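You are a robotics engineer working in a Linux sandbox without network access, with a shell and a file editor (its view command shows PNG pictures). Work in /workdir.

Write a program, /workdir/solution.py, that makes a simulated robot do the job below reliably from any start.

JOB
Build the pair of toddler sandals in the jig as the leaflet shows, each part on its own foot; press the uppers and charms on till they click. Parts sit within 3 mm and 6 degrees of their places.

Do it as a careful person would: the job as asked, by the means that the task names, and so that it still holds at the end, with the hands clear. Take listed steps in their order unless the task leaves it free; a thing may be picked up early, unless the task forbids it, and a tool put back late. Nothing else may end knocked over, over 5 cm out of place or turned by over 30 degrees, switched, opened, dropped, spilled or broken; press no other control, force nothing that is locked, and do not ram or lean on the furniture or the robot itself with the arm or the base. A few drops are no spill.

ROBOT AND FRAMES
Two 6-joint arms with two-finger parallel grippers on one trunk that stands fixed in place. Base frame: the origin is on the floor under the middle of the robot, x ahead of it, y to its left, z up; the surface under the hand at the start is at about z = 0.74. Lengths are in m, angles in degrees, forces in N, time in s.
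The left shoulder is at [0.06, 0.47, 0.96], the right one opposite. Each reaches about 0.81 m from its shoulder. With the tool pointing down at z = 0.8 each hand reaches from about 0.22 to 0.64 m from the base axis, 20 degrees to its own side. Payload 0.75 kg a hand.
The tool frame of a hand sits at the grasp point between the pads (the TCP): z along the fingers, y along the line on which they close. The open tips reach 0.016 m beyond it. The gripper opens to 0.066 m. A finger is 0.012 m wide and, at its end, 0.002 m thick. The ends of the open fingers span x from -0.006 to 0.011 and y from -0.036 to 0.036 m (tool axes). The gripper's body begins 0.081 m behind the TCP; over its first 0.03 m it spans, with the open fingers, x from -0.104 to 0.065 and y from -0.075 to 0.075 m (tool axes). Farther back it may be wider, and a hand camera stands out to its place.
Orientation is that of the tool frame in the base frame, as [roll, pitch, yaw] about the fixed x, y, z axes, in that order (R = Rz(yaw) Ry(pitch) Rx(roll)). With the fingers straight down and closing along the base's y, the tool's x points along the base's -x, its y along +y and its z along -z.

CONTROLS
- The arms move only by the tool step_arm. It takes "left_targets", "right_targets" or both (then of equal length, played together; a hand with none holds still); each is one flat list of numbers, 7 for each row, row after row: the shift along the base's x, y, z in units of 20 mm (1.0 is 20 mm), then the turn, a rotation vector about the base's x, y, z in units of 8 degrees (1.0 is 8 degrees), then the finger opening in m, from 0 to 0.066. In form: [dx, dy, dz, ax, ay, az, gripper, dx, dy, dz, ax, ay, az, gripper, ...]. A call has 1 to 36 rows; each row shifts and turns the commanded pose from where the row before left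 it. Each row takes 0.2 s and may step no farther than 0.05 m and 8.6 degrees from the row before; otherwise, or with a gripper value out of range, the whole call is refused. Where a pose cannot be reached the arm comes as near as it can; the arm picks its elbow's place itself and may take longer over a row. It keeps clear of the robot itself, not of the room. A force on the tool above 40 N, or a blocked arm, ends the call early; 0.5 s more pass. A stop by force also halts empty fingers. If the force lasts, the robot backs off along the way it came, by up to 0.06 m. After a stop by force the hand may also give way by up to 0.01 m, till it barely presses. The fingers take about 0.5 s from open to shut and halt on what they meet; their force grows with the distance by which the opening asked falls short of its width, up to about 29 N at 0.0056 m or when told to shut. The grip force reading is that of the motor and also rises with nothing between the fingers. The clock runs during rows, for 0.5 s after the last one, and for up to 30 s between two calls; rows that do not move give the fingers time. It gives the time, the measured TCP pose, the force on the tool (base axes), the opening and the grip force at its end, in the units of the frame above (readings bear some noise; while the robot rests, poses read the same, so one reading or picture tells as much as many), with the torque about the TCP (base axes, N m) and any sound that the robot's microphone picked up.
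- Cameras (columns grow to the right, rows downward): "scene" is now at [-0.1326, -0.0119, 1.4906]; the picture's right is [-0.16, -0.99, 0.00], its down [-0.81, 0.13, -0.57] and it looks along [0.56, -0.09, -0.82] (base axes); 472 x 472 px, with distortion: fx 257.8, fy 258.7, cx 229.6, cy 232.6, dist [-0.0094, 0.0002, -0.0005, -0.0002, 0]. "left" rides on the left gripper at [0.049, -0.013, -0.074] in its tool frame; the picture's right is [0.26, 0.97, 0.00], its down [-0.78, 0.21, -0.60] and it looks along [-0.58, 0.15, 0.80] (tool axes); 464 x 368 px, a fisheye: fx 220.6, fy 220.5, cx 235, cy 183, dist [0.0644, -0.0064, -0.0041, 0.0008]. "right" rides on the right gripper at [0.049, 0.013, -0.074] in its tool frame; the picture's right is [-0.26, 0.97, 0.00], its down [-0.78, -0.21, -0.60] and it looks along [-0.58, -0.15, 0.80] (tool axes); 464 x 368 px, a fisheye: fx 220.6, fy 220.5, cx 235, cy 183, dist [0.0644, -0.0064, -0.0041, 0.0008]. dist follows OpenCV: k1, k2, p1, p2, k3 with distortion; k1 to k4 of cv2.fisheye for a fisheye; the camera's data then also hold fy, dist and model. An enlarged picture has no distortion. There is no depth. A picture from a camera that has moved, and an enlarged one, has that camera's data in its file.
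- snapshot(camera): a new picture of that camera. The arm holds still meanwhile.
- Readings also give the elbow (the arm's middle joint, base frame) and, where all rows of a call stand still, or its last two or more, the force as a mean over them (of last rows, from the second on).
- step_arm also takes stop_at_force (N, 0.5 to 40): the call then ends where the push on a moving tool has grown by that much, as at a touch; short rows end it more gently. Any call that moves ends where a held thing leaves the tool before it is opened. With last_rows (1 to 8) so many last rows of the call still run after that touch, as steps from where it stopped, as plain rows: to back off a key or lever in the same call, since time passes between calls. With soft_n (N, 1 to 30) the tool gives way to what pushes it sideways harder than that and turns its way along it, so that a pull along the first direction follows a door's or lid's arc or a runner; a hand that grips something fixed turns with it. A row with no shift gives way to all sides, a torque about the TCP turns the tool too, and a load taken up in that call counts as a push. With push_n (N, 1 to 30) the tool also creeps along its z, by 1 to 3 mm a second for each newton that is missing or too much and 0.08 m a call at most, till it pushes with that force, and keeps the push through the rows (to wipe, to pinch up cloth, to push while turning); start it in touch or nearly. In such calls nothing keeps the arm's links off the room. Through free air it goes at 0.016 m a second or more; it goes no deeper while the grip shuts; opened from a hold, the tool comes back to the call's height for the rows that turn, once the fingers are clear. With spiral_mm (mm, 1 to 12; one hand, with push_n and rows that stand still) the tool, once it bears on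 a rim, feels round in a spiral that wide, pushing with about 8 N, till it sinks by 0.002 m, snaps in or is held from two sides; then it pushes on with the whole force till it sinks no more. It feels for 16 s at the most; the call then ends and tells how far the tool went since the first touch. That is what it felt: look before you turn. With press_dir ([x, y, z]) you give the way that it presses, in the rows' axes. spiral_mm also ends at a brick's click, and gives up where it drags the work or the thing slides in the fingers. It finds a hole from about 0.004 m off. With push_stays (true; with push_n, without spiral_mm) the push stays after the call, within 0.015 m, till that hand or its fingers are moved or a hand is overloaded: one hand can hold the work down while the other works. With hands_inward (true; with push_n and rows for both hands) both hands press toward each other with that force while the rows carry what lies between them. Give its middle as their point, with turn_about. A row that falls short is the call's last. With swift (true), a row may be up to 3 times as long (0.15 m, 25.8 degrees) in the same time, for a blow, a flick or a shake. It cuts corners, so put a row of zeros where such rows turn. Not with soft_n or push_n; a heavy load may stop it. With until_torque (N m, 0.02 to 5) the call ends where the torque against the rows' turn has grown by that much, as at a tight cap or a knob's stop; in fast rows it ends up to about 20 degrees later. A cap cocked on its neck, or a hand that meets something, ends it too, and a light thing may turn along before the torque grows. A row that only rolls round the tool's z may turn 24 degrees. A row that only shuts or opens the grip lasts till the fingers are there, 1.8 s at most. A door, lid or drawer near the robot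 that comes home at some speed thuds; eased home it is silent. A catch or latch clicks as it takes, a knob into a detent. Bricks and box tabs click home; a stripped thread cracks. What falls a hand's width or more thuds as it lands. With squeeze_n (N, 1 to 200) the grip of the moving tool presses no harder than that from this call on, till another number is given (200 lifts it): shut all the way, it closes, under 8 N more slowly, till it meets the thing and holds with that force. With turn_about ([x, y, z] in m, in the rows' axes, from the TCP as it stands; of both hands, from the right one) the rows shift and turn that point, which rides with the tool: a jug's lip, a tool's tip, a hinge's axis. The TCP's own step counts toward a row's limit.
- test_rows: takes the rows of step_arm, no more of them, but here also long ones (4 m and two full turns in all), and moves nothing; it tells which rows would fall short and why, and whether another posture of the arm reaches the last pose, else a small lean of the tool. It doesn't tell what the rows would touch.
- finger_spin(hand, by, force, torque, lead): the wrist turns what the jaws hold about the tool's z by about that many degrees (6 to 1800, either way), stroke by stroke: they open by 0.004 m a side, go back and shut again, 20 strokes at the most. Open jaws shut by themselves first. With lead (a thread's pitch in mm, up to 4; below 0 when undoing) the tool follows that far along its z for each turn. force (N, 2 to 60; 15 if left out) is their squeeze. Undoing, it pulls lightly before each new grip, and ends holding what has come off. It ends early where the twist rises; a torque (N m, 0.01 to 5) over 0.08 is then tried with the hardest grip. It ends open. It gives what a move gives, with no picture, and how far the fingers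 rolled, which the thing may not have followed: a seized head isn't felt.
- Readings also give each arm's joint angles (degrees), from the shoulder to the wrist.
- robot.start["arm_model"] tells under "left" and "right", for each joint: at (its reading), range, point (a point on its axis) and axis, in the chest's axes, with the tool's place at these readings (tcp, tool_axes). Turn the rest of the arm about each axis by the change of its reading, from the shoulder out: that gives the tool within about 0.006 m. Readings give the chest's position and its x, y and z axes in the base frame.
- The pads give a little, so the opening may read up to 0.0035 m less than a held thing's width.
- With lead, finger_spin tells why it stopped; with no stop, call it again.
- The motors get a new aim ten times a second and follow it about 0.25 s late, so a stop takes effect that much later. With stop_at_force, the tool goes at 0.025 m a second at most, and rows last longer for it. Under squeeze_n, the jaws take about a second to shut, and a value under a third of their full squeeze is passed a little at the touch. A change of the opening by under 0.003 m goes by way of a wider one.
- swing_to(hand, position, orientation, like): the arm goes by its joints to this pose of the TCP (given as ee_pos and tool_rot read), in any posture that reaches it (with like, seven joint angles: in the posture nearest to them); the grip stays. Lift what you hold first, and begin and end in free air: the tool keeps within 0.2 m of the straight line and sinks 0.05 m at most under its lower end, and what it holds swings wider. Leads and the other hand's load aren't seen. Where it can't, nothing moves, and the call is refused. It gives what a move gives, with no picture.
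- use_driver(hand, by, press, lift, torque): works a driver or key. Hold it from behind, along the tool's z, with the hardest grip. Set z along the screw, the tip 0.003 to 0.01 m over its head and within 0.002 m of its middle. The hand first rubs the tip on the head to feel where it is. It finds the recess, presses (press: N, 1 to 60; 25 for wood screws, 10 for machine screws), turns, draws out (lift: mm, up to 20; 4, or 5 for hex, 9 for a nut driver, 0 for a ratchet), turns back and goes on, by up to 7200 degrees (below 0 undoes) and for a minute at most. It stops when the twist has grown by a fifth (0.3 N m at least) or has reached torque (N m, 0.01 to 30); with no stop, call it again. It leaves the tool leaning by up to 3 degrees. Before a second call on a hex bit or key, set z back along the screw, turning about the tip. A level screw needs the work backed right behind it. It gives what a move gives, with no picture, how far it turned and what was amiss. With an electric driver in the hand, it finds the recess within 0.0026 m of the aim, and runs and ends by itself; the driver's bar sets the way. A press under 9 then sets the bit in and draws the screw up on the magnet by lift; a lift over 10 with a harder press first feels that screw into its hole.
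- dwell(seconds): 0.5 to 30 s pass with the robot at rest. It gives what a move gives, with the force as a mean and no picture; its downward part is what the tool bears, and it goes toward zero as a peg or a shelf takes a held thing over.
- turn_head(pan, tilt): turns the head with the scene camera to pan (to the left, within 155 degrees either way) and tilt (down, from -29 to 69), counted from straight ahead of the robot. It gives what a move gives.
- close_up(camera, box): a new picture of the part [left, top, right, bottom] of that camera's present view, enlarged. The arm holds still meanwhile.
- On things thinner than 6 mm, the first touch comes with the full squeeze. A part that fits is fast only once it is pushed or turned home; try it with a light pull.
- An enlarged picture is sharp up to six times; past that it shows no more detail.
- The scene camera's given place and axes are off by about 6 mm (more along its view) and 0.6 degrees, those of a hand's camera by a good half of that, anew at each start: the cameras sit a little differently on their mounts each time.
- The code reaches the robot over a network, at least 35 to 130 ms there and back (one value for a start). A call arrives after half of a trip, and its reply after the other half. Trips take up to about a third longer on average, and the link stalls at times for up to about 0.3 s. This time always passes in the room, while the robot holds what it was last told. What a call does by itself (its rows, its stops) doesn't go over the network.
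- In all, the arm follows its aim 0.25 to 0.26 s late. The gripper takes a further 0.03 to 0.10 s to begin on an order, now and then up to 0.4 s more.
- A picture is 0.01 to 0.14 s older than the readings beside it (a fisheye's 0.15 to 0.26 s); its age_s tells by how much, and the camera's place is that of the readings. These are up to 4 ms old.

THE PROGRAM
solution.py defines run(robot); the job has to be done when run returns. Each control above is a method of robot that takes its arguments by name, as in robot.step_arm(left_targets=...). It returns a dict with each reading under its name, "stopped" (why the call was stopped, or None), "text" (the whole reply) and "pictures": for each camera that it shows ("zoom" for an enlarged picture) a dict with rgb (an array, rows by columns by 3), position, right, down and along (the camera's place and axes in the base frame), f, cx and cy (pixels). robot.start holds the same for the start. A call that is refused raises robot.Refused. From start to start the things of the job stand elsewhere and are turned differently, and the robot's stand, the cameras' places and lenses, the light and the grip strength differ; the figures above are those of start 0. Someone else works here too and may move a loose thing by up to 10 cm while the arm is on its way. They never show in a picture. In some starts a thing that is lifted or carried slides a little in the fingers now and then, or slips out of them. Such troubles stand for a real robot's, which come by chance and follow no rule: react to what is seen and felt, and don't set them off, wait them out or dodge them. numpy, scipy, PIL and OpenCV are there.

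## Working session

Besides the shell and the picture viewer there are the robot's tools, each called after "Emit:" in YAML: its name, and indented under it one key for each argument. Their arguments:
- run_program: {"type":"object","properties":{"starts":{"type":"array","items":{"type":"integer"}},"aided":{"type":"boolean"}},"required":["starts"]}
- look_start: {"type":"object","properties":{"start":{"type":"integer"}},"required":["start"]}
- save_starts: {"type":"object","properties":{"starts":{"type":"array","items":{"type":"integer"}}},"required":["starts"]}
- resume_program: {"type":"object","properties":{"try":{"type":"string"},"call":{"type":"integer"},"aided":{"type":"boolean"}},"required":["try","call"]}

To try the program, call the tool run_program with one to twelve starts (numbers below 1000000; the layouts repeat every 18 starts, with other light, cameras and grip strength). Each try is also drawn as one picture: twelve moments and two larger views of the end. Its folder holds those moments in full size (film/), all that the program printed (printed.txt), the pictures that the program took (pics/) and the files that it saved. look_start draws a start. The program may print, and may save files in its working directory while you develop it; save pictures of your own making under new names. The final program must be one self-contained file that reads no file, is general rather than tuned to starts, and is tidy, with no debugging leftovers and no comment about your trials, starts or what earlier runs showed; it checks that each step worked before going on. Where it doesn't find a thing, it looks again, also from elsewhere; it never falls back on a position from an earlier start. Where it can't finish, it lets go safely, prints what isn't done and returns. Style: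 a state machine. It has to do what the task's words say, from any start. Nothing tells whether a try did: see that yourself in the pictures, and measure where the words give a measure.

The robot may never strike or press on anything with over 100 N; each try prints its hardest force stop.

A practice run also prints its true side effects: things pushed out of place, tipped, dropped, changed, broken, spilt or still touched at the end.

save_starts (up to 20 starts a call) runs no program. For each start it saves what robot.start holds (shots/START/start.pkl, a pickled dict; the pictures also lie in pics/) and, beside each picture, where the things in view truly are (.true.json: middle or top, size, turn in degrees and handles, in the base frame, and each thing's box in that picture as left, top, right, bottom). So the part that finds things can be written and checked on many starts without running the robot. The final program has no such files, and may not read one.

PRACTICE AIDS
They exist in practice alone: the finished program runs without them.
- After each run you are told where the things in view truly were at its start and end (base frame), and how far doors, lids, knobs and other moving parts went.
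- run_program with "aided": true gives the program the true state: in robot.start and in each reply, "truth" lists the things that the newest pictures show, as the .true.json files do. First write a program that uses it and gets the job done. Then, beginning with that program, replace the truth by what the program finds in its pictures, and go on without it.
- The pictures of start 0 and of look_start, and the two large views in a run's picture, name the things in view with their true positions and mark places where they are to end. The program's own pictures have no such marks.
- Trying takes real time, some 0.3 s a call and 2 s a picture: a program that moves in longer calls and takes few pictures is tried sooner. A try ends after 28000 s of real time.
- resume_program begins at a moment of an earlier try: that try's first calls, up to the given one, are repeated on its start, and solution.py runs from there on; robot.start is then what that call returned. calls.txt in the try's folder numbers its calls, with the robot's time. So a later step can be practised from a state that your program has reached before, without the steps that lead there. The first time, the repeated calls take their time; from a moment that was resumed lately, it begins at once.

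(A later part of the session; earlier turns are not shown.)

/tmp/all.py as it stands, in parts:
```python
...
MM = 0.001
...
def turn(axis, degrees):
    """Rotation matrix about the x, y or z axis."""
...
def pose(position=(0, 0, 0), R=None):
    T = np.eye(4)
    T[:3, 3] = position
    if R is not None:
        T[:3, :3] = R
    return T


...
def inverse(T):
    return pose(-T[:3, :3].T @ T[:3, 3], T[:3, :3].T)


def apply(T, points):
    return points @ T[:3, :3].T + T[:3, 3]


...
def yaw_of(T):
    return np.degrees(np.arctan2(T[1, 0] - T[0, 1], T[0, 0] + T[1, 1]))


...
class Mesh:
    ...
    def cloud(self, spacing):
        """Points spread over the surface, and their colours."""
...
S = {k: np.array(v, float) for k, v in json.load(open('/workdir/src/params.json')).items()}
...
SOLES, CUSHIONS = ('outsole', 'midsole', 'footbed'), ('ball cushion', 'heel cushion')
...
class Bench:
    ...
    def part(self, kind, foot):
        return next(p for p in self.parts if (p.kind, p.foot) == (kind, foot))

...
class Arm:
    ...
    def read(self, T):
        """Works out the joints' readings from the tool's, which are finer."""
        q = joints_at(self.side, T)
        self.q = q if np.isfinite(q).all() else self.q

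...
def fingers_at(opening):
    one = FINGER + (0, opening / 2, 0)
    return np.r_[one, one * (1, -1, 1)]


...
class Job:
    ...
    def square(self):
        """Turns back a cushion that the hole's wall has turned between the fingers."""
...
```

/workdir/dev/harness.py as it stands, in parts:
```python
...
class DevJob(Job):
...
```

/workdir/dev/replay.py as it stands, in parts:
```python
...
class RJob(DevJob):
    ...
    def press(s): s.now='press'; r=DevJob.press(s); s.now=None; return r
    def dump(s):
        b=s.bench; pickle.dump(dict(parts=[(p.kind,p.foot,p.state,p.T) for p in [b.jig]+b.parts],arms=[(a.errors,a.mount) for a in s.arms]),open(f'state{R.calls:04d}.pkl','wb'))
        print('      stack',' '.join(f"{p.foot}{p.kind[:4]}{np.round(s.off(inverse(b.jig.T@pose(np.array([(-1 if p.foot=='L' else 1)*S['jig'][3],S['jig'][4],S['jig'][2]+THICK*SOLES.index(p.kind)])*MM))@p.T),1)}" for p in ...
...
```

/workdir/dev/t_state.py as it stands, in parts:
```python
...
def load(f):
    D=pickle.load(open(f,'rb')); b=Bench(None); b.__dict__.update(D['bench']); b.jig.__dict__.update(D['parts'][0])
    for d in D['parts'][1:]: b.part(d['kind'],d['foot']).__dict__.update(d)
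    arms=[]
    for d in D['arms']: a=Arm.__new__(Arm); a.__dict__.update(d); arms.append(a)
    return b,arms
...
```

View /tmp/a.png

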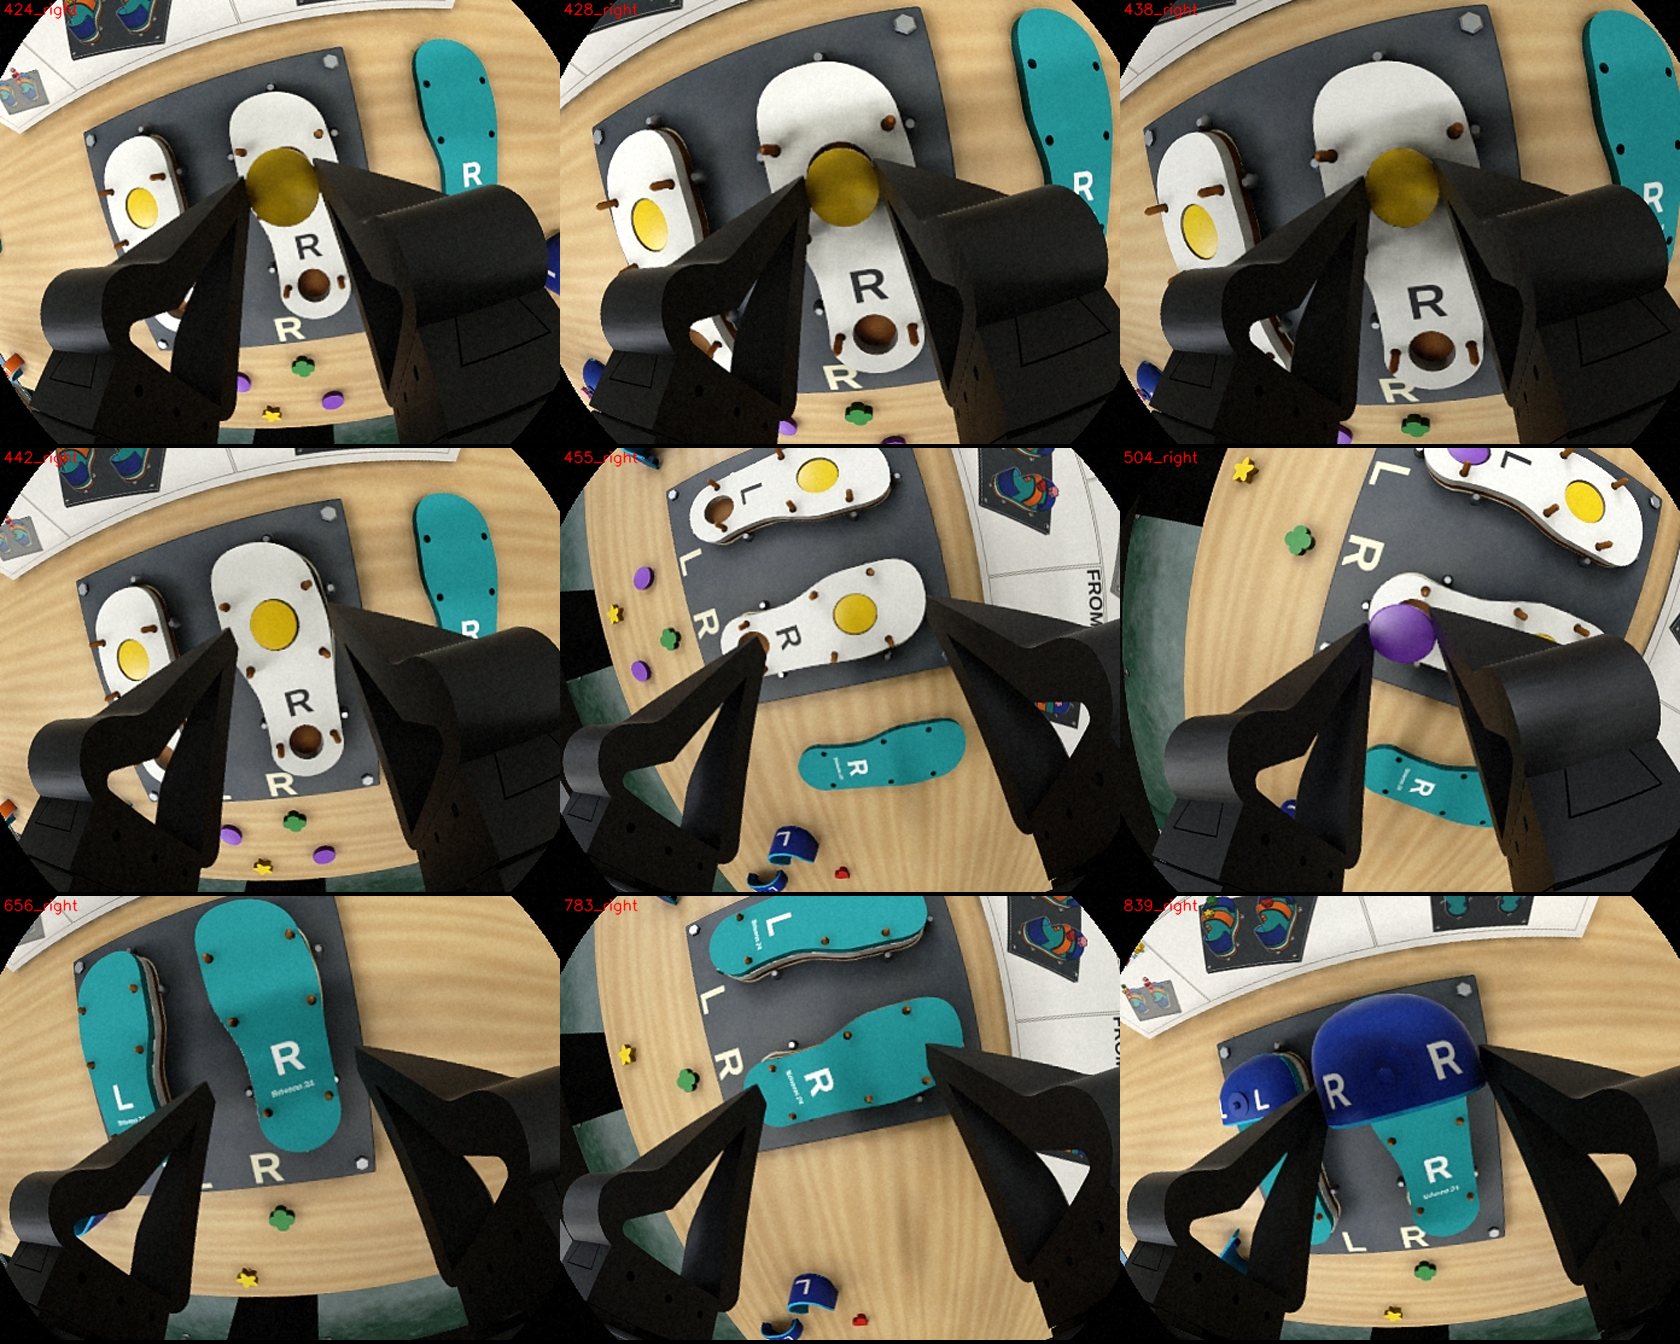

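```bash
cd /workdir && sed -n 400,451p src/80_plan.py && cat src/40_vision.py && python3 -c "
import json;S=json.load(open('src/params.json'))
for k in S:
    if 'jig' in k or 'pin' in k or 'peg' in k or 'hole' in k: print(k,S[k])"
```

```text
            if terrain.headroom(apply(goal, outline), 12) > -MM and all(
                    terrain.finger_room(tool, ajar) > 2 and terrain.body_room(arm.side, tool) > 0.008 and arm.reaches(tool)
                    for tool in (goal @ g.T for g in grasps)):
                leg = Leg(arm, grasp, WIDEST, ajar, goal, False)
                leg.route = ['righting', arm.hand, round(tilt_of(part.T)), round(tilt_of(goal)), goal[:2, 3], round(float(grasp.width), 4), 'leans', *(round(np.degrees(np.arcsin((T @ grasp.T)[2, 0]))) for T in (part.T, goal)), 'fall', round((apply(goal, part.mesh.vertices)[:, 2].min() - TABLE) / MM)]  #LOG
                return leg
    return None


# ---------------------------------------------------------------- touches

TOUCHING = 0.01  # the opening at which the fingertips touch a thing
TWISTING = {'ball cushion': 0.016, 'heel cushion': 0.012}  # and that at which they turn a cushion in its hole


def plan_touch(bench, arms, spots, moves=lambda arm: [np.eye(4)], best_lean=26, opening=TOUCHING):
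    """An arm, a pose of its fingertips on one of some spots, and one of the moves that it may make from there.

    `spots` are pairs of a point and a cost; `moves` gives them for an arm, and the one that leads most to it is best."""
    terrain, options, first = Terrain(bench), [], spots[0][0]
    poses = [(pinch(spot, angle, lean, spot[2]), cost + ((lean - best_lean) / 30) ** 2)
             for spot, cost in spots for angle in range(0, 360, 20) for lean in LEANS]
    tools, costs = map(np.array, zip(*poses))
    for arm in arms:
        inward = (SHOULDER * (1, arm.side, 1) - first) * (1, 1, 0)
        for move in moves(arm):
            gain = (apply(move, first) - first) @ inward / np.linalg.norm(inward)
            cost = costs + strain(arm.side, tools) + strain(arm.side, move @ tools) - 40 * gain
            options += [(c, arm, tool, move) for c, tool in zip(cost, tools) if np.isfinite(c)]
    for _, arm, tool, move in sorted(options, key=lambda option: option[0]):
        way = [blend(tool, move @ tool, share) for share in (0, 0.3, 0.6, 1)]
        if (terrain.headroom(apply(tool, fingers_at(opening)), 3) > -MM
                and all(terrain.body_room(arm.side, T) > 0.008 and arm.reaches(T) for T in way)):
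            return arm, tool, move
    return None


def plan_drag(bench, arms, part):
    """A touch that draws a flat part over free table towards an arm."""
    others = Terrain(bench, without=[part])
    outline = apply(part.T, part.mesh.cloud(8 * MM)[0]) * (1, 1, 0) + UP * (TABLE + MM)

    def pulls(arm):
        inward = (SHOULDER * (1, arm.side, 1) - part.middle()) * (1, 1, 0)
        for veer, length in product(range(-60, 61, 20), (0.04, 0.07, 0.1)):
            pull = turn('z', veer) @ inward * length / np.linalg.norm(inward)
            swept = np.concatenate([outline + share * pull for share in (0.3, 0.6, 1)])
            if others.headroom(swept, 12) > 0 and depth_inside(bench.table, swept[:, :2]).min() > 0.01:
                yield pose(pull)

    along = (6, 62, -10, -30, -72) if part.kind in SOLES else (0,)
    return plan_touch(bench, arms, [(apply(part.T, np.array([0, y, THICK]) * MM), abs(y) / 60) for y in along], pulls)


# ---------------------------------------------------------------- pictures and colours

WOOD = np.array([200.0, 165.0, 112.0])
# hue and its tolerance, then the ranges of saturation and of brightness, in a picture balanced on the table's wood
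LOOKS = np.array([
    (0, 999, -1, 2, -1, 9),              # any
    (0, 999, -1, 2, -1, 0.24),           # black
    (0, 999, -1, 0.4, 0.1, 0.55),        # grey
    (0, 999, -1, 0.27, 0.5, 9),          # white
    (28, 8, 0.6, 2, 0.1, 0.78),          # brown
    (181, 14, 0.35, 2, 0.12, 9),         # teal
    (192, 14, 0.35, 2, 0.12, 9),         # cyan
    (232, 20, 0.35, 2, 0.08, 9),         # navy
    (19, 9, 0.55, 2, 0.25, 9),           # orange
    (50, 9, 0.45, 2, 0.15, 9),           # yellow
    (274, 20, 0.22, 2, 0.08, 9),         # purple
    (340, 20, 0.17, 0.68, 0.15, 9),      # pink
    (125, 35, 0.22, 2, 0.1, 9),          # green
    (358, 11, 0.5, 2, 0.12, 9),          # red
    (36, 9, 0.27, 0.6, 0.35, 9),         # wood
], np.float32)


def likeness(hsv, colour):
    """How well pixels match a colour, from 0 to 1. The colour may be an array that fits the pixels' shape."""
    hue, tolerance, s_low, s_high, v_low, v_high = np.moveaxis(LOOKS[colour], -1, 0)
    h, s, v = hsv[..., 0], hsv[..., 1], hsv[..., 2]
    return (np.clip(0.5 + (tolerance - np.abs(wrap(h - hue))) / (0.7 * np.minimum(tolerance, 20)), 0, 1)
            * np.clip(0.5 + np.minimum(s - s_low, s_high - s) / 0.12, 0, 1)
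            * np.clip(0.5 + np.minimum(v - v_low, v_high - v) / 0.1, 0, 1))


def wood_gain(rgb):
    """Gains that give the table's wood its standard colour, or None where too little wood is in view."""
    pixels = rgb[::3, ::3].reshape(-1, 1, 3).astype(np.float32)
    h, s, v = cv2.cvtColor(pixels, cv2.COLOR_RGB2HSV)[:, 0].T
    woody = (h > 12) & (h < 62) & (s > 0.2) & (s < 0.66) & (v > 60)
    if woody.mean() < 0.06:
        return None
    return WOOD / np.median(pixels[woody & (v >= np.median(v[woody])), 0], axis=0)


class Picture:
    """One picture; `mount` is the camera's pose in the frame that carries it."""

    def __init__(self, data, gain=None):
        self.raw = data['rgb']
        self.size = np.array(self.raw.shape[1::-1])
        self.focal = np.array([data['f'], data.get('fy', data['f'])], float)
        self.centre = np.array([data['cx'], data['cy']], float)
        self.dist = data.get('dist')
        self.fisheye = data.get('model') == 'fisheye'
        axes = np.array([data['right'], data['down'], data['along']], float).T
        self.stated = pose(data['position'], Rotation.from_matrix(axes).as_matrix())
        self.mount = self.stated
        self.gain = wood_gain(self.raw) if gain is None else gain
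        if self.gain is None:
            self.gain = np.ones(3)
        self.rgb = (self.raw * (self.gain / 255)).astype(np.float32)
        self._maps = {}

    def colour_map(self, colour):
        if colour not in self._maps:
            self._maps[colour] = likeness(cv2.cvtColor(self.rgb, cv2.COLOR_RGB2HSV), colour)
        return self._maps[colour]

    def ground(self, eye, pixels, height):
        """Where the rays of some pixels meet a level plane."""
        camera = eye @ self.mount
        rays = self.rays(np.asarray(pixels, float)) @ camera[:3, :3].T
        return camera[:3, 3] + rays * (height - camera[2, 3]) / np.minimum(rays[..., 2:], -1e-3)

    def where(self, eye, points):
        return self.project(apply(inverse(eye @ self.mount), np.asarray(points, float)))

    def sharpness(self, eye, point):
        """Pixels to the metre at a point."""
        return self.focal[0] / np.linalg.norm((eye @ self.mount)[:3, 3] - point)

    def colour_maps(self, colours, pad):
        return np.array([np.pad(cv2.GaussianBlur(self.colour_map(c), (0, 0), 1.0), pad) for c in colours])

    def _bent(self, angle):
        """Distance from the picture's centre, in focal lengths, of a ray at this angle to the axis."""
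        if self.fisheye:
            return angle * np.polyval([*self.dist[::-1], 1], angle ** 2)
        r = np.tan(np.minimum(angle, 1.4))
        return r if self.dist is None else r * np.polyval([self.dist[1], self.dist[0], 1], np.minimum(r, 2) ** 2)

    def project(self, points):
        """Pixels of points given in the camera's axes."""
        r = np.maximum(np.hypot(points[..., 0], points[..., 1]), 1e-12)
        scale = self._bent(np.minimum(np.arctan2(r, points[..., 2]), 1.5)) / r
        return self.centre + self.focal * points[..., :2] * scale[..., None]

    def rays(self, pixels):
        xy = (pixels - self.centre) / self.focal
        r = np.maximum(np.hypot(xy[..., 0], xy[..., 1]), 1e-12)
        table = np.linspace(0, 1.4, 2000)
        angle = np.interp(r, self._bent(table), table)
        return np.concatenate([xy * (np.sin(angle) / r)[..., None], np.cos(angle)[..., None]], -1)

    def shows(self, pixels, margin=3):
        inside = ((pixels > margin) & (pixels < self.size - 1 - margin)).all(-1)
        return inside & (np.linalg.norm(pixels - self.centre, axis=-1) < 1.12 * self.focal[0]) if self.fisheye else inside

    def sample(self, pixels):
        pixels = pixels.astype(np.float32)
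        return cv2.remap(self.rgb, pixels[..., 0], pixels[..., 1], cv2.INTER_LINEAR, borderMode=cv2.BORDER_REPLICATE)


# ---------------------------------------------------------------- fitting meshes to pictures

class Body:
    """A mesh at a pose, in the room or (carried) in the frame that carries the camera.

    `doubt` tells how far a fit may move it; None holds it fixed. A mute body only hides others."""

    def __init__(self, mesh, T, doubt=None, carried=False, mute=False):
        self.mesh, self.T, self.prior, self.doubt, self.carried, self.mute = mesh, T, T, doubt, carried, mute
        self.support, self.askew = 0.0, False
        self.seen = 0  #LOG

    def middle(self):
        return apply(self.T, self.mesh.middle)

    def in_camera(self, picture, eye):
        return inverse(picture.mount) @ (self.T if self.carried else inverse(eye) @ self.T)


def cast(rays, bodies, poses):
    """Distance, colour and body index of the first thing that each ray meets."""
    depth = np.full(len(rays), np.inf)
    colour, owner = np.zeros(len(rays), int), np.full(len(rays), -1)
    for k, (body, T) in enumerate(zip(bodies, poses)):
        mesh = body.mesh
        middle = apply(T, mesh.middle)
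        near = np.flatnonzero(middle @ middle - (rays @ middle) ** 2 < mesh.radius ** 2)
        if not len(near):
            continue
        a, b, c = apply(T, mesh.vertices)[mesh.faces].transpose(1, 0, 2)
        sides = np.array([np.cross(a, b), np.cross(b, c), np.cross(c, a)])
        volume = np.einsum('ij,ij->i', sides[0], c)
        sides = (sides * np.sign(volume)[:, None]).transpose(0, 2, 1).astype(np.float32)
        for chunk in np.array_split(near, 1 + len(near) * len(volume) // 400000):
            d = rays[chunk].astype(np.float32)
            u, v, w = d @ sides[0], d @ sides[1], d @ sides[2]
            i, j = np.nonzero(np.minimum(np.minimum(u, v), w) > 0)
            t = np.abs(volume[j]) / (u[i, j] + v[i, j] + w[i, j])
            order = np.argsort(-t)
            i, j, t = chunk[i[order]], j[order], t[order]
            nearer = t < depth[i]
            depth[i[nearer]], colour[i[nearer]], owner[i[nearer]] = t[nearer], mesh.colours[j[nearer]], k
    return depth, colour, owner


class Edges:
    """Points on the bodies' visible colour edges in one picture."""

    def __init__(self, picture, eye, bodies, spacing=4.0):
        poses = [body.in_camera(picture, eye) for body in bodies]
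        found = [self._candidates(picture, k, body.mesh, T, spacing)
                 for k, (body, T) in enumerate(zip(bodies, poses)) if not body.mute]
        owner, local, point, pixel, normal = (np.concatenate(column) for column in zip(*found))
        rays = picture.rays(np.concatenate([pixel + k * normal for k in (0, -0.3, 0.3, -2, 2)]))
        depth, colour, hit = (a.reshape(5, -1) for a in cast(rays, bodies, poses))
        keep = (depth[0] > np.linalg.norm(point, axis=1) - 0.4 * MM) & (colour[1] != colour[2])
        keep &= ~np.array([body.mute for body in bodies] + [False])[hit[1:3]].any(0)
        colour[1:3] *= colour[1:3] == colour[3:]  # the colour of a thin band is blurred away
        keep &= ((hit[1:3] == owner) & (colour[1:3] > 0)).any(0)
        rank = np.where((hit == owner) & (colour > 0), LOOKS[colour, 4], -9)
        swap = rank[2] > rank[1]
        self.picture, self.owner, self.local = picture, owner[keep], local[keep]
        self.normal = np.where(swap[:, None], -normal, normal)[keep]
        self.inside, self.outside = np.where(swap, colour[2], colour[1])[keep], np.where(swap, colour[1], colour[2])[keep]
        # glare, blur and errors in size swell each colour of a body by a common amount
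        patches, self.patch = np.unique(self.owner * len(COLOURS) + self.inside, return_inverse=True)
        self.swell = np.zeros(len(patches))
        self.per_mm = picture.focal[0] * MM / np.linalg.norm(point[keep], axis=1)
        self.swell_firmness = 1 / (0.4 ** 2 + (0.15 * np.bincount(self.patch, self.per_mm) / np.bincount(self.patch)) ** 2)

    @staticmethod
    def _candidates(picture, k, mesh, T, spacing):
        v = apply(T, mesh.vertices)
        a, b, c, d = mesh.edges.T
        plane = np.cross(v[a], v[b])
        drawn = (c < 0) | (np.einsum('ij,ij->i', plane, v[c]) * np.einsum('ij,ij->i', plane, v[d]) > 0)
        ends = mesh.edges[drawn & (v[a, 2] > 0.005) & (v[b, 2] > 0.005), :2]
        length = np.linalg.norm(picture.project(v[ends[:, 0]]) - picture.project(v[ends[:, 1]]), axis=1)
        run = np.r_[0, np.cumsum(np.minimum(length, 600))]
        at = np.arange(spacing / 2, run[-1], spacing)
        which = np.searchsorted(run, at) - 1
        ends, share = ends[which], ((at - run[which]) / np.diff(run)[which])[:, None]
        local = mesh.vertices[ends[:, 0]] * (1 - share) + mesh.vertices[ends[:, 1]] * share
        point = apply(T, local)
        pixel = picture.project(point)
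        along = picture.project(point + 0.01 * (v[ends[:, 1]] - v[ends[:, 0]])) - pixel
        normal = along[:, ::-1] * (1, -1) / np.maximum(np.linalg.norm(along, axis=1, keepdims=True), 1e-12)
        keep = picture.shows(pixel)
        return [column[keep] for column in (np.full(len(at), k), local, point, pixel, normal)]

    def locate(self, eye, bodies):
        self.poses = np.array([body.in_camera(self.picture, eye) for body in bodies])[self.owner]
        self.point = np.einsum('nij,nj->ni', self.poses[:, :3, :3], self.local) + self.poses[:, :3, 3]
        self.pixel = self.picture.project(self.point)

    def search(self, reach):
        """Looks across each edge for the step between its two colours."""
        pad = 4
        offsets = np.arange(-reach - pad / 2, reach + pad / 2 + 0.1, 0.5)
        line = self.pixel[:, None] + offsets[:, None] * self.normal[:, None]
        side = (self.normal[:, ::-1] * (1, -1))[:, None]
        rgb = sum(self.picture.sample(line + k * side) for k in (-0.8, 0, 0.8)) / 3
        hsv = cv2.cvtColor(rgb, cv2.COLOR_RGB2HSV)
        slope = np.linalg.norm(rgb[:, 2:] - rgb[:, :-2], axis=2)
        before, here, after = (slope[:, pad - 1 + k:len(offsets) - pad - 1 + k] for k in (-1, 0, 1))
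        inner, outer = likeness(hsv, self.inside[:, None]), likeness(hsv, self.outside[:, None])
        n = here.shape[1]
        inner_here = np.maximum(inner[:, :n], inner[:, 2:n + 2])
        inner_there = np.minimum(inner[:, -n:], inner[:, -n - 2:-2])
        outer_there = np.maximum(outer[:, -n:], outer[:, -n - 2:-2])
        match = inner_here * (1 - 0.85 * inner_there) * (0.4 + 0.6 * outer_there)
        strength = np.minimum(here / 0.05, 1) * match * (here >= before) * (here > after)
        offsets = offsets[pad:-pad]
        best = (strength * np.sqrt(here) * np.exp(-(offsets / reach) ** 2)).argmax(1)
        before, here, after, self.weight = (a[np.arange(len(best)), best] for a in (before, here, after, strength))
        fine = 0.25 * (after - before) / np.maximum(2 * here - before - after, 1e-9)
        self.found = self.pixel + (offsets[best] + np.clip(fine, -0.25, 0.25))[:, None] * self.normal

    def slide(self, span, step=2):
        """The shift in the picture that puts most edges on their colours."""
        pad = span + 8
        maps = self.picture.colour_maps(np.unique(self.inside), pad)
        layer = np.searchsorted(np.unique(self.inside), self.inside)[:, None]
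        shifts = np.mgrid[-span:span + 1:step, -span:span + 1:step].reshape(2, -1).T
        score = 0
        for sign in (1, -1):
            x, y = np.round(self.pixel - sign * 2.5 * self.normal + pad).astype(int).T
            score = score + sign * maps[layer, y[:, None] + shifts[:, 1], x[:, None] + shifts[:, 0]].mean(0)
        best = (score * (1 - 0.15 * (shifts ** 2).sum(1) / max(span, 1) ** 2)).argmax()
        return shifts[best]

    def misses(self):
        return np.einsum('ij,ij->i', self.found - self.pixel, self.normal)

    def in_place(self):
        return (self.weight > 0.15) & (np.abs(self.misses() - self.swell[self.patch]) < np.maximum(1.2, 0.3 * self.per_mm))

    def slopes(self):
        """Change of each edge's position in the picture with the point's place in the camera's axes."""
        moved = self.picture.project(self.point[:, None] + 1e-5 * np.eye(3))
        return np.einsum('nkj,nj->nk', moved - self.pixel[:, None], self.normal) / 1e-5


def fit(pictures, eye, doubt, bodies, reaches=(10, 6, 4, 2.5), spacing=4.0):
    """Moves the camera's carrier (`eye`) and the bodies till their edges lie on those in the pictures.

    Gives the eye's pose and its covariance. Each body is told which share of its edges was found in place (`support`)."""
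    prior = eye
    variances = [np.eye(6) * 1e-14 if d is None else np.diag(d ** 2) if d.ndim == 1 else d
                 for d in [doubt] + [b.doubt for b in bodies]]
    doubts = np.sqrt(np.concatenate([np.diag(v) for v in variances]))
    firmness = block_diag(*[np.linalg.inv(v) for v in variances])
    in_room = np.array([not body.carried for body in bodies])
    for reach in reaches:
        sets = [Edges(picture, eye, bodies, spacing) for picture in pictures]
        sets = [edges for edges in sets if len(edges.owner)]
        for edges in sets:
            edges.locate(eye, bodies)
            edges.search(reach)
        for scale in (reach / 2, reach / 4, reach / 6):
            offset = np.concatenate([untwist(inverse(prior) @ eye)] + [untwist(inverse(b.prior) @ b.T) for b in bodies])
            normal, pull = firmness.copy(), -firmness @ offset
            for edges in sets:
                miss, slope = edges.misses(), edges.slopes()
                rows = np.zeros((len(miss), len(bodies) + 1, 6))
                g = slope @ edges.picture.mount[:3, :3].T
                rows[:, 0] = -np.c_[g, np.cross(apply(edges.picture.mount, edges.point), g)] * in_room[edges.owner, None]
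                g = np.einsum('ni,nij->nj', slope, edges.poses[:, :3, :3])
                rows[np.arange(len(miss)), edges.owner + 1] = np.c_[g, np.cross(edges.local, g)]
                rows = rows.reshape(len(miss), -1)
                patches = np.eye(len(edges.swell))[edges.patch]
                for _ in range(2):
                    weight = edges.weight / (1 + ((miss - edges.swell[edges.patch]) / scale) ** 2) / max(1.0, scale) ** 2
                    total = weight @ patches + edges.swell_firmness
                    edges.swell = (weight * miss) @ patches / total
                shared = patches.T @ (rows * weight[:, None])
                normal += rows.T @ (rows * weight[:, None]) - shared.T @ (shared / total[:, None])
                pull += rows.T @ (miss * weight) - shared.T @ edges.swell
            covariance = np.linalg.inv(normal * np.outer(doubts, doubts)) * np.outer(doubts, doubts)
            steps = (covariance @ pull).reshape(-1, 6)
            eye = eye @ twist(steps[0])
            for body, step in zip(bodies, steps[1:]):
                body.T = body.T @ twist(step)
            for edges in sets:
                edges.locate(eye, bodies)
    for k, body in enumerate(bodies):
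        good = [edges.in_place()[edges.owner == k] for edges in sets]
        good = np.concatenate(good + [np.zeros(0, bool)])
        body.support = good.mean() if len(good) else 0.0
        body.seen = len(good)  #LOG
    return eye, covariance[:6, :6]


def aim(picture, eye, bodies, span):
    """Turns the eye so that the bodies in the room fall roughly where the picture shows them."""
    edges = Edges(picture, eye, bodies, spacing=6.0)
    if len(edges.owner) < 8:
        return eye
    edges.locate(eye, bodies)
    shift = edges.slide(span)
    middle = np.median(edges.pixel, axis=0)
    was, now = picture.rays(np.array([middle, middle + shift]))
    return eye @ picture.mount @ twist(np.r_[0, 0, 0, np.cross(now, was)]) @ inverse(picture.mount)
pegs [-23.457, 46.651, 25.143, 46.766, -24.031, 5.759, 21.644, 5.761, -19.095, -50.136, 18.182, -50.381]
peg [2.222, 28.048, 30.818, 2.628]
ball hole [0.048, 28.743, 14.555, 15.567]
heel hole [0.14, -52.123, 11.591, 13.58]
jig [109.798, 109.496, 9.782, 56.506, 5.205, 0.379]
jig line [0.815]
jig pins [-44.1, 88.7, -91.1, 49.2, -20.7, 49.2, -86.9, -34.8, -29.1, -34.8, -50.9, -78.8, 56.5, 88.7, 20.7, 49.2, 91.1, 49.2, 29.1, -34.8, 86.9, -34.8, 61.5, -78.8]
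jig pin [3.5, 0.0, 3.5, 5.0, 1.2, 9.0]
jig letters [-28.262, -93.785, 23.992, 24.925, -0.177, -29.516, -93.992, 24.173, 24.32, -0.131]
```

```bash
cd /workdir && cat src/10_geometry.py src/20_mesh.py; sed -n 1,110p src/30_shapes.py
```

```text
import re
import time
from contextlib import suppress
from functools import lru_cache
from itertools import product

import cv2
import numpy as np
from scipy.interpolate import CubicSpline, PchipInterpolator
from scipy.linalg import block_diag
from scipy.ndimage import gaussian_filter1d
from scipy.optimize import linear_sum_assignment
from scipy.spatial import Delaunay
from scipy.spatial.transform import Rotation

# ---------------------------------------------------------------- poses

MM = 0.001
UP = np.array([0.0, 0.0, 1.0])


def turn(axis, degrees):
    """Rotation matrix about the x, y or z axis."""
    c, s = np.cos(np.radians(degrees)), np.sin(np.radians(degrees))
    i, j = {'x': (1, 2), 'y': (2, 0), 'z': (0, 1)}[axis]
    R = np.eye(3)
    R[i, i], R[i, j], R[j, i], R[j, j] = c, -s, s, c
    return R


def pose(position=(0, 0, 0), R=None):
    T = np.eye(4)
    T[:3, 3] = position
    if R is not None:
        T[:3, :3] = R
    return T


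def flat(x, y, z, yaw):
    return pose((x, y, z), turn('z', yaw))


def inverse(T):
    return pose(-T[:3, :3].T @ T[:3, 3], T[:3, :3].T)


def apply(T, points):
    return points @ T[:3, :3].T + T[:3, 3]


def shifted(T, by):
    return pose(T[:3, 3] + by, T[:3, :3])


def above(T, height):
    return shifted(T, UP * height)


def twist(d):
    """Pose from a shift (m) and a rotation vector (rad)."""
    return pose(d[:3], cv2.Rodrigues(np.array(d[3:], float))[0])


def untwist(T):
    return np.r_[T[:3, 3], Rotation.from_matrix(T[:3, :3]).as_rotvec()]


def blend(A, B, share):
    step = Rotation.from_matrix(A[:3, :3].T @ B[:3, :3]).as_rotvec()
    return pose(A[:3, 3] + share * (B[:3, 3] - A[:3, 3]), A[:3, :3] @ cv2.Rodrigues(share * step)[0])


def gap(A, B):
    """Distance (m) and angle (degrees) between two poses."""
    d = untwist(inverse(A) @ B)
    return np.linalg.norm(d[:3]), np.degrees(np.linalg.norm(d[3:]))


def yaw_of(T):
    return np.degrees(np.arctan2(T[1, 0] - T[0, 1], T[0, 0] + T[1, 1]))


def tilt_of(T):
    return np.degrees(np.arccos(np.clip(T[2, 2], -1, 1)))


def wrap(angle, period=360.0):
    return (angle + period / 2) % period - period / 2


def spread(xy, z, tilt, yaw):
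    """Uncertainty of a pose along its own axes, given in mm and degrees."""
    return np.r_[np.array([xy, xy, z]) * MM, np.radians([tilt, tilt, yaw])]


def depth_inside(polygon, xy):
    """How far points lie inside a convex polygon; below zero outside."""
    sides = np.roll(polygon, -1, 0) - polygon
    inward = sides[:, ::-1] * (-1, 1) / np.linalg.norm(sides, axis=1, keepdims=True)
    inward *= np.sign(inward[0] @ (polygon.mean(0) - polygon[0]))
    return (xy @ inward.T - (polygon * inward).sum(1)).min(-1)


# ---------------------------------------------------------------- meshes

COLOURS = ('any', 'black', 'grey', 'white', 'brown', 'teal', 'cyan', 'navy', 'orange', 'yellow', 'purple',
           'pink', 'green', 'red', 'wood')
COLOUR = {name: i for i, name in enumerate(COLOURS)}


def ring(xy, z):
    return np.c_[xy, np.broadcast_to(z, len(xy))]


def oval(centre, a, b=None, n=16):
    t = np.linspace(0, 2 * np.pi, n, endpoint=False)
    return np.asarray(centre) + np.c_[a * np.cos(t), (b or a) * np.sin(t)]


def normals(loop):
    """Outward normals of a loop that runs counter-clockwise."""
    t = np.roll(loop, -1, 0) - np.roll(loop, 1, 0)
    return t[:, ::-1] * (1, -1) / np.linalg.norm(t, axis=1, keepdims=True)


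def subdivide(loop, n):
    step = (np.roll(loop, -1, 0) - loop)[:, None] * (np.arange(n) / n)[:, None]
    return (loop[:, None] + step).reshape(-1, loop.shape[1])


class Mesh:
    """Coloured triangles, built in mm. Each edge keeps the far corners of its two faces (-1: always drawn)."""

    def __init__(self):
        self.vertices, self.faces, self.colours, self.edges = [], [], [], []

    def _add(self, points):
        first = sum(len(v) for v in self.vertices)
        self.vertices.append(np.asarray(points, float))
        return first + np.arange(len(points))

    def skin(self, rings, colours, closed=True):
        """A surface through rings of points, with one colour for each band."""
        rings = np.asarray(rings, float)
        index = self._add(rings.reshape(-1, 3)).reshape(rings.shape[:2])
        if closed:
            index = np.c_[index, index[:, 0]]
        bands, n = index.shape[0] - 1, index.shape[1] - 1
        colours = [colours] * bands if isinstance(colours, str) else colours
        for i in range(bands + 1):
            drawn = i in (0, bands) or colours[i] != colours[i - 1]
            for j in range(n):
                far = (-1, -1) if drawn else (index[i - 1, j], index[i + 1, j + 1])
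                self.edges.append((index[i, j], index[i, j + 1], *far))
        for i in range(bands):
            for j in range(n):
                a, b, c, d = index[i, j], index[i, j + 1], index[i + 1, j + 1], index[i + 1, j]
                self.faces += [(a, b, c), (a, c, d)]
                self.colours += [COLOUR[colours[i]]] * 2
                self.edges.append((a, c, b, d))
                self.edges.append((a, d, c, index[i, (j - 1) % n]) if closed or j else (a, d, -1, -1))
            if not closed:
                self.edges.append((index[i, n], index[i + 1, n], -1, -1))

    def sheet(self, loop, place, colour, drawn=False):
        """A filled polygon, put at a height or mapped onto a surface by a function."""
        index = self._add(place(loop) if callable(place) else ring(loop, place))
        contour = loop.astype(np.float32)
        for triangle in Delaunay(loop, qhull_options='QJ').simplices:
            if cv2.pointPolygonTest(contour, tuple(loop[triangle].mean(0)), True) > 1e-3:
                self.faces.append(tuple(index[triangle]))
                self.colours.append(COLOUR[colour])
        if drawn:
            self.edges += [(a, b, -1, -1) for a, b in zip(index, np.roll(index, -1))]

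    def prism(self, loop, low, high, colour, side=None):
        self.skin([ring(loop, low), ring(loop, high)], side or colour)
        self.sheet(loop, high, colour)

    def post(self, centre, profile, colour, n=10):
        """A round post with a profile of (radius, height) pairs."""
        self.skin([ring(oval(centre, r, n=n), z) for r, z in profile], colour)
        self.sheet(oval(centre, profile[-1][0], n=n), profile[-1][1], colour)

    def letter(self, foot, layout, place, colour, ground):
        """Prints L or R so that it reads rightly once the mesh of a right foot is mirrored."""
        x, y, height, width, slant = layout
        stretch = np.array([(width if foot == 'L' else -width, 0), (slant, height)])
        for k, name in enumerate(['glyph L'] if foot == 'L' else ['glyph R', 'glyph R eye']):
            points = subdivide(S[name].reshape(-1, 2) / 20, 2 if foot == 'R' else 3) @ stretch + (x, y)
            self.sheet(points, lambda xy: place(xy, 0.06 * (k + 1)), ground if k else colour, drawn=True)

    def finish(self, foot='L', origin=(0, 0, 0)):
        self.vertices = (np.concatenate(self.vertices) - origin) * MM * ((1, 1, 1) if foot == 'L' else (-1, 1, 1))
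        self.faces, self.colours, self.edges = np.array(self.faces), np.array(self.colours), np.array(self.edges)
        self.low, self.high = self.vertices.min(0), self.vertices.max(0)
        self.middle = (self.low + self.high) / 2
        self.radius = np.linalg.norm(self.vertices - self.middle, axis=1).max()
        return self

    @lru_cache(maxsize=None)
    def cloud(self, spacing):
        """Points spread over the surface, and their colours."""
        corners = self.vertices[self.faces]
        area = np.linalg.norm(np.cross(corners[:, 1] - corners[:, 0], corners[:, 2] - corners[:, 0]), axis=1) / 2
        chance = np.random.default_rng(0)
        face = chance.choice(len(area), int(6 * area.sum() / spacing ** 2), p=area / area.sum())
        points = np.einsum('nk,nkj->nj', chance.dirichlet((1, 1, 1), len(face)), corners[face])
        _, first = np.unique(np.round(points / spacing) @ (1, 1e3, 1e6), return_index=True)
        return points[first], self.colours[face[first]]


# ---------------------------------------------------------------- the parts' shapes
# All in mm for the left foot, in the axes of its sole: x to the right, y to the toe. The right foot is its mirror.

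#PARAMS
THICK, ROUNDING = 8.0, 2.5  # of the flat parts, and of a cushion's edges
# each charm's colour, its number of lobes and the direction of the first one
CHARMS = {'clover': ('green', 4, 45), 'star': ('yellow', 5, 90), 'flower': ('pink', 6, 0), 'heart': ('red', 1, -90)}


def sole_outline(n=96):
    points = np.reshape(S['outline'], (-1, 2))
    spline = CubicSpline(np.arange(len(points) + 1), np.r_[points, points[:1]], bc_type='periodic')
    return spline(np.linspace(0, len(points), n, endpoint=False))


def pegs():
    return np.reshape(S['pegs'], (3, 2, 2))


def level(z):
    return lambda xy, lift: ring(xy, z + lift)


def sole_mesh(kind, foot):
    mesh = Mesh()
    colour = {'outsole': 'brown', 'midsole': 'white', 'footbed': 'teal'}[kind]
    mesh.prism(sole_outline(), 0, THICK, colour, 'any' if kind == 'midsole' else None)
    mesh.letter(foot, S['sole letter ' + foot], level(THICK), 'black' if kind == 'midsole' else 'white', colour)
    peg, shoulder, tip, hole = S['peg']
    for centre in pegs().reshape(-1, 2):
        if kind == 'outsole':
            mesh.post(centre, [(peg, THICK), (peg, shoulder), (0.5, tip)], colour, n=8)
        else:
            mesh.sheet(oval(centre, hole, n=12), THICK + 0.05, 'any', drawn=True)
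    if kind == 'midsole':
        for x, y, a, b in (S['ball hole'], S['heel hole']):
            mesh.sheet(oval((x, y), a, b, 32), THICK + 0.05, 'any', drawn=True)
    return mesh.finish(foot)


def cushion_mesh(kind):
    mesh = Mesh()
    colour = 'yellow' if kind == 'ball cushion' else 'purple'
    profile = [(0.7, 0), (0, 0.7), (0, THICK - 0.7), (0.7, THICK + 0.1)]
    mesh.skin([ring(oval((0, 0), *(S[kind] - inset), n=40), z) for inset, z in profile], colour)
    mesh.sheet(oval((0, 0), *(S[kind] - 0.7), n=40), THICK + 0.1, colour)
    return mesh.finish()


def charm_outline(kind):
    """A charm as it is worn. The radii of a lobed one run from the middle of a lobe to the notch beside it."""
    _, lobes, first_lobe = CHARMS[kind]
    if kind == 'heart':
        t = np.linspace(2 * np.pi, 0, 48, endpoint=False)
        wide, tall, lift = S[kind]
        rise = 13 * np.cos(t) - 5 * np.cos(2 * t) - 2 * np.cos(3 * t) - np.cos(4 * t)
        return np.c_[wide * 16 * np.sin(t) ** 3, tall * rise + lift]
    period = np.r_[S[kind], S[kind][-2:0:-1]]
    angles = np.radians(first_lobe) + np.linspace(0, 2 * np.pi, len(period) * lobes, endpoint=False)
    return np.tile(period, lobes)[:, None] * np.c_[np.cos(angles), np.sin(angles)]


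def charm_mesh(kind):
    mesh = Mesh()
    mesh.prism(charm_outline(kind), 0, THICK, CHARMS[kind][0])
    return mesh.finish()


def add_sockets(mesh, row, colour):
    radius, height = S['socket']
    for centre in pegs()[row]:
        mesh.post(centre, [(radius, 0), (radius, height)], colour, n=12)


def arched_mesh(kind, foot):
    """A toe cap or strap: arches across the sole, lined and trimmed in cyan, with a stud on top."""
    colour, row = ('navy', 0) if kind == 'toe cap' else ('orange', 1)
    stations = np.reshape(S[kind], (-1, 4))
    ys = stations[:, 0]
    section = PchipInterpolator(ys, stations[:, 1:])
    power, wall, trim, front_trim = S[kind + ' shell']
    t = np.linspace(0, np.pi, 21)
    t = t - 0.35 * np.sin(2 * t)
    across, up = np.sign(np.cos(t)) * np.abs(np.cos(t)) ** (2 / power), np.abs(np.sin(t)) ** (2 / power)

    def arch(y, inset=0.0):
        left, right, height = section(y)
        half = (right - left) / 2 - inset
        return np.c_[(left + right) / 2 + half * across, np.full(len(t), y), max(height - inset, 0.1) * up]

    def on_top(xy, lift):
        left, right, height = section(xy[:, 1]).T
        u = np.abs(2 * xy[:, 0] - left - right) / (right - left)
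        return ring(xy, height * (1 - u ** power) ** (1 / power) + lift)

    inner = np.r_[ys[0], ys[0] + trim, (ys[:-1] + ys[1:]) / 2, ys[1:-1], ys[-1] - front_trim, ys[-1]]
    inner = np.sort(inner)
    mesh = Mesh()
    outside = ['cyan'] + [colour] * (len(inner) - 3) + ['cyan']
    mesh.skin([arch(ys[0], wall)] + [arch(y) for y in inner] + [arch(y, wall) for y in ys[::-1]],
              ['cyan'] + outside + ['cyan'] * len(ys), closed=False)
    add_sockets(mesh, row, colour)
    x, y, seat = S[kind + ' stud']
    disc, stud, shoulder, tip = S['stud']
    mesh.post((x, y), [(disc, seat - 4), (disc, seat)], colour, n=16)
    mesh.post((x, y), [(stud, seat), (stud, seat + shoulder), (stud / 2, seat + tip)], colour)
    for layout in S[kind + ' letters ' + foot].reshape(2, -1):
        mesh.letter(foot, layout, on_top, 'white', colour)
```

```bash
cd /workdir && python3 - <<'E'
s=open('dev/replay.py').read()
s=s.replace("    def dump(s):","""    def square(s):
        r=DevJob.square(s); return r
    def log_look(s,arm,pictures,expected,eye,bodies,subject,blur):
        DevJob.log_look(s,arm,pictures,expected,eye,bodies,subject,blur); s.eye=eye
    def release(s):
        if s.leg.final and s.part.kind in CUSHIONS:
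            o=s.bench.part('outsole',s.part.foot); c=o.mesh.cloud(0.7*MM)[0]; c=apply(o.T,c[c[:,2]>0.016])
            for w in (s.arm.width,s.leg.ajar):
                f=apply(s.eye,fingers_at(w)); d=np.linalg.norm(f[:,None]-c,axis=2); i,j=np.unravel_index(d.argmin(),d.shape)
                print('      PEGROOM',round(w/MM,1),round(d.min()/MM,1),apply(inverse(o.T),f[i])/MM,apply(inverse(o.T),c[j])/MM,'tip z',apply(inverse(o.T),f)[:,2].min()/MM, 'yaw',yaw_of(inverse(o.T)@s.eye@pose(R=turn('y',180))))
        return DevJob.release(s)
    def dump(s):""")
open('dev/replay.py','w').write(s)
E
SKIP="146" timeout 100 python3 dev/replay.py 033_start111 508 523 728 842 867 912 935 960 > /tmp/r111b.txt 2>&1; grep  "PEGROOM\|INSPECT" /tmp/r111b.txt | cut -c1-250; python3 - <<'E'
import cv2,glob,numpy as np
ims=[cv2.imread(glob.glob(f'/workdir/runs/033_start111/pics/{n}_*.png')[0]) for n in (429,439,443)]
ims+= [cv2.imread(f'/workdir/runs/033_start111/pics/{n}_right.png')[40:280,130:370] for n in (428,438,442)]
ims=[cv2.resize(i,(560,560),interpolation=cv2.INTER_CUBIC) for i in ims]
im=np.vstack([np.hstack(ims[:3]),np.hstack(ims[3:])]); cv2.imwrite('/tmp/a.png',(255*(im/255.)**0.7).astype(np.uint8))
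E
```

```text
[93 0s 15r] INSPECT left outsole placed [-0.4  -1.43 -0.7   0.23  0.09 -0.16] 0.98 False 0
[124 0s 19r] INSPECT right outsole placed [ 0.48 -1.12 -0.29  0.23 -0.36  0.11] 0.98 False 0
[273 0s 26r] INSPECT left midsole placed [ 1.61 -0.52  1.39 -0.17  0.53  0.26] 0.97 False 0
[298 0s 28r] INSPECT right midsole loose [ 1.92  0.13  0.   -0.   -0.   -0.42] 0.99 False 0
[345 0s 35r] INSPECT right midsole placed [-0.09 -0.48  1.15 -0.25  0.1   0.51] 0.98 False 0
      PEGROOM 27.5 7.0 [-15.58   6.44  30.91] [-22.01   6.18  28.09] tip z 17.331981419535403 yaw -61.7084067869843
      PEGROOM 34.8 3.6 [-18.74   7.    29.23] [-22.01   6.18  28.09] tip z 17.31667413315252 yaw -61.7084067869843
[379 0s 43r] INSPECT left ball cushion placed [0. 0. 0. 0. 0. 0.] 0.21 False 0
[409 0s 47r] INSPECT right ball cushion loose [-0.62 -0.34  0.    0.    0.   -0.91] 0.98 False 0
      PEGROOM 27.1 5.9 [-21.8    9.86  35.36] [-21.51   6.25  30.74] tip z 16.56857569746828 yaw -87.32521373880212
      PEGROOM 37.4 5.9 [-21.72   9.86  35.36] [-21.51   6.25  30.74] tip z 16.5394519141705 yaw -87.32521373880212
[443 0s 56r] INSPECT right ball cushion placed [ 4.79 -1.54  3.07 -0.36 -1.33  0.9 ] 0.93 False 0
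[456 0s 57r] INSPECT right ball cushion placed [ 2.83 -1.1   1.62  1.67 -0.89 -1.99] 0.98 False 0
      PEGROOM 25.0 4.6 [ 17.59 -43.74  28.79] [ 18.06 -48.21  27.66] tip z 17.116792858498208 yaw -16.73155930328821
      PEGROOM 35.3 9.5 [ 19.07 -38.8   28.77] [ 18.29 -48.2   27.54] tip z 17.093479495905004 yaw -16.73155930328821
[490 0s 66r] INSPECT left heel cushion placed [ 0.61 -0.65  0.95 -1.15  0.75 -1.32] 0.97 False 0
[542 0s 75r] INSPECT right heel cushion loose [ 0.23  1.15 -0.   -0.   -0.   -0.02] 0.99 False 0
      PEGROOM 24.3 3.3 [-13.72 -47.33  21.9 ] [-16.43 -49.24  22.3 ] tip z 17.202048119360104 yaw 34.22691318431925
      PEGROOM 34.6 4.5 [-15.8  -44.27  21.91] [-17.63 -48.39  21.68] tip z 17.18817305911624 yaw 34.22691318431925
[575 0s 83r] INSPECT right heel cushion placed [ 1.39  3.03  1.84 -2.29  3.45 -4.65] 0.94 False 0
[590 0s 85r] INSPECT right heel cushion placed [ 1.26  1.69  0.42 -1.37  1.13  2.21] 0.64 False 0
[622 0s 91r] INSPECT left footbed placed [-1.83 -0.44  0.71  0.52 -0.16 -0.01] 0.97 False 0
[657 0s 98r] INSPECT right footbed placed [-0.89 -0.96  4.24  0.73  3.32  0.98] 0.93 False 0
```

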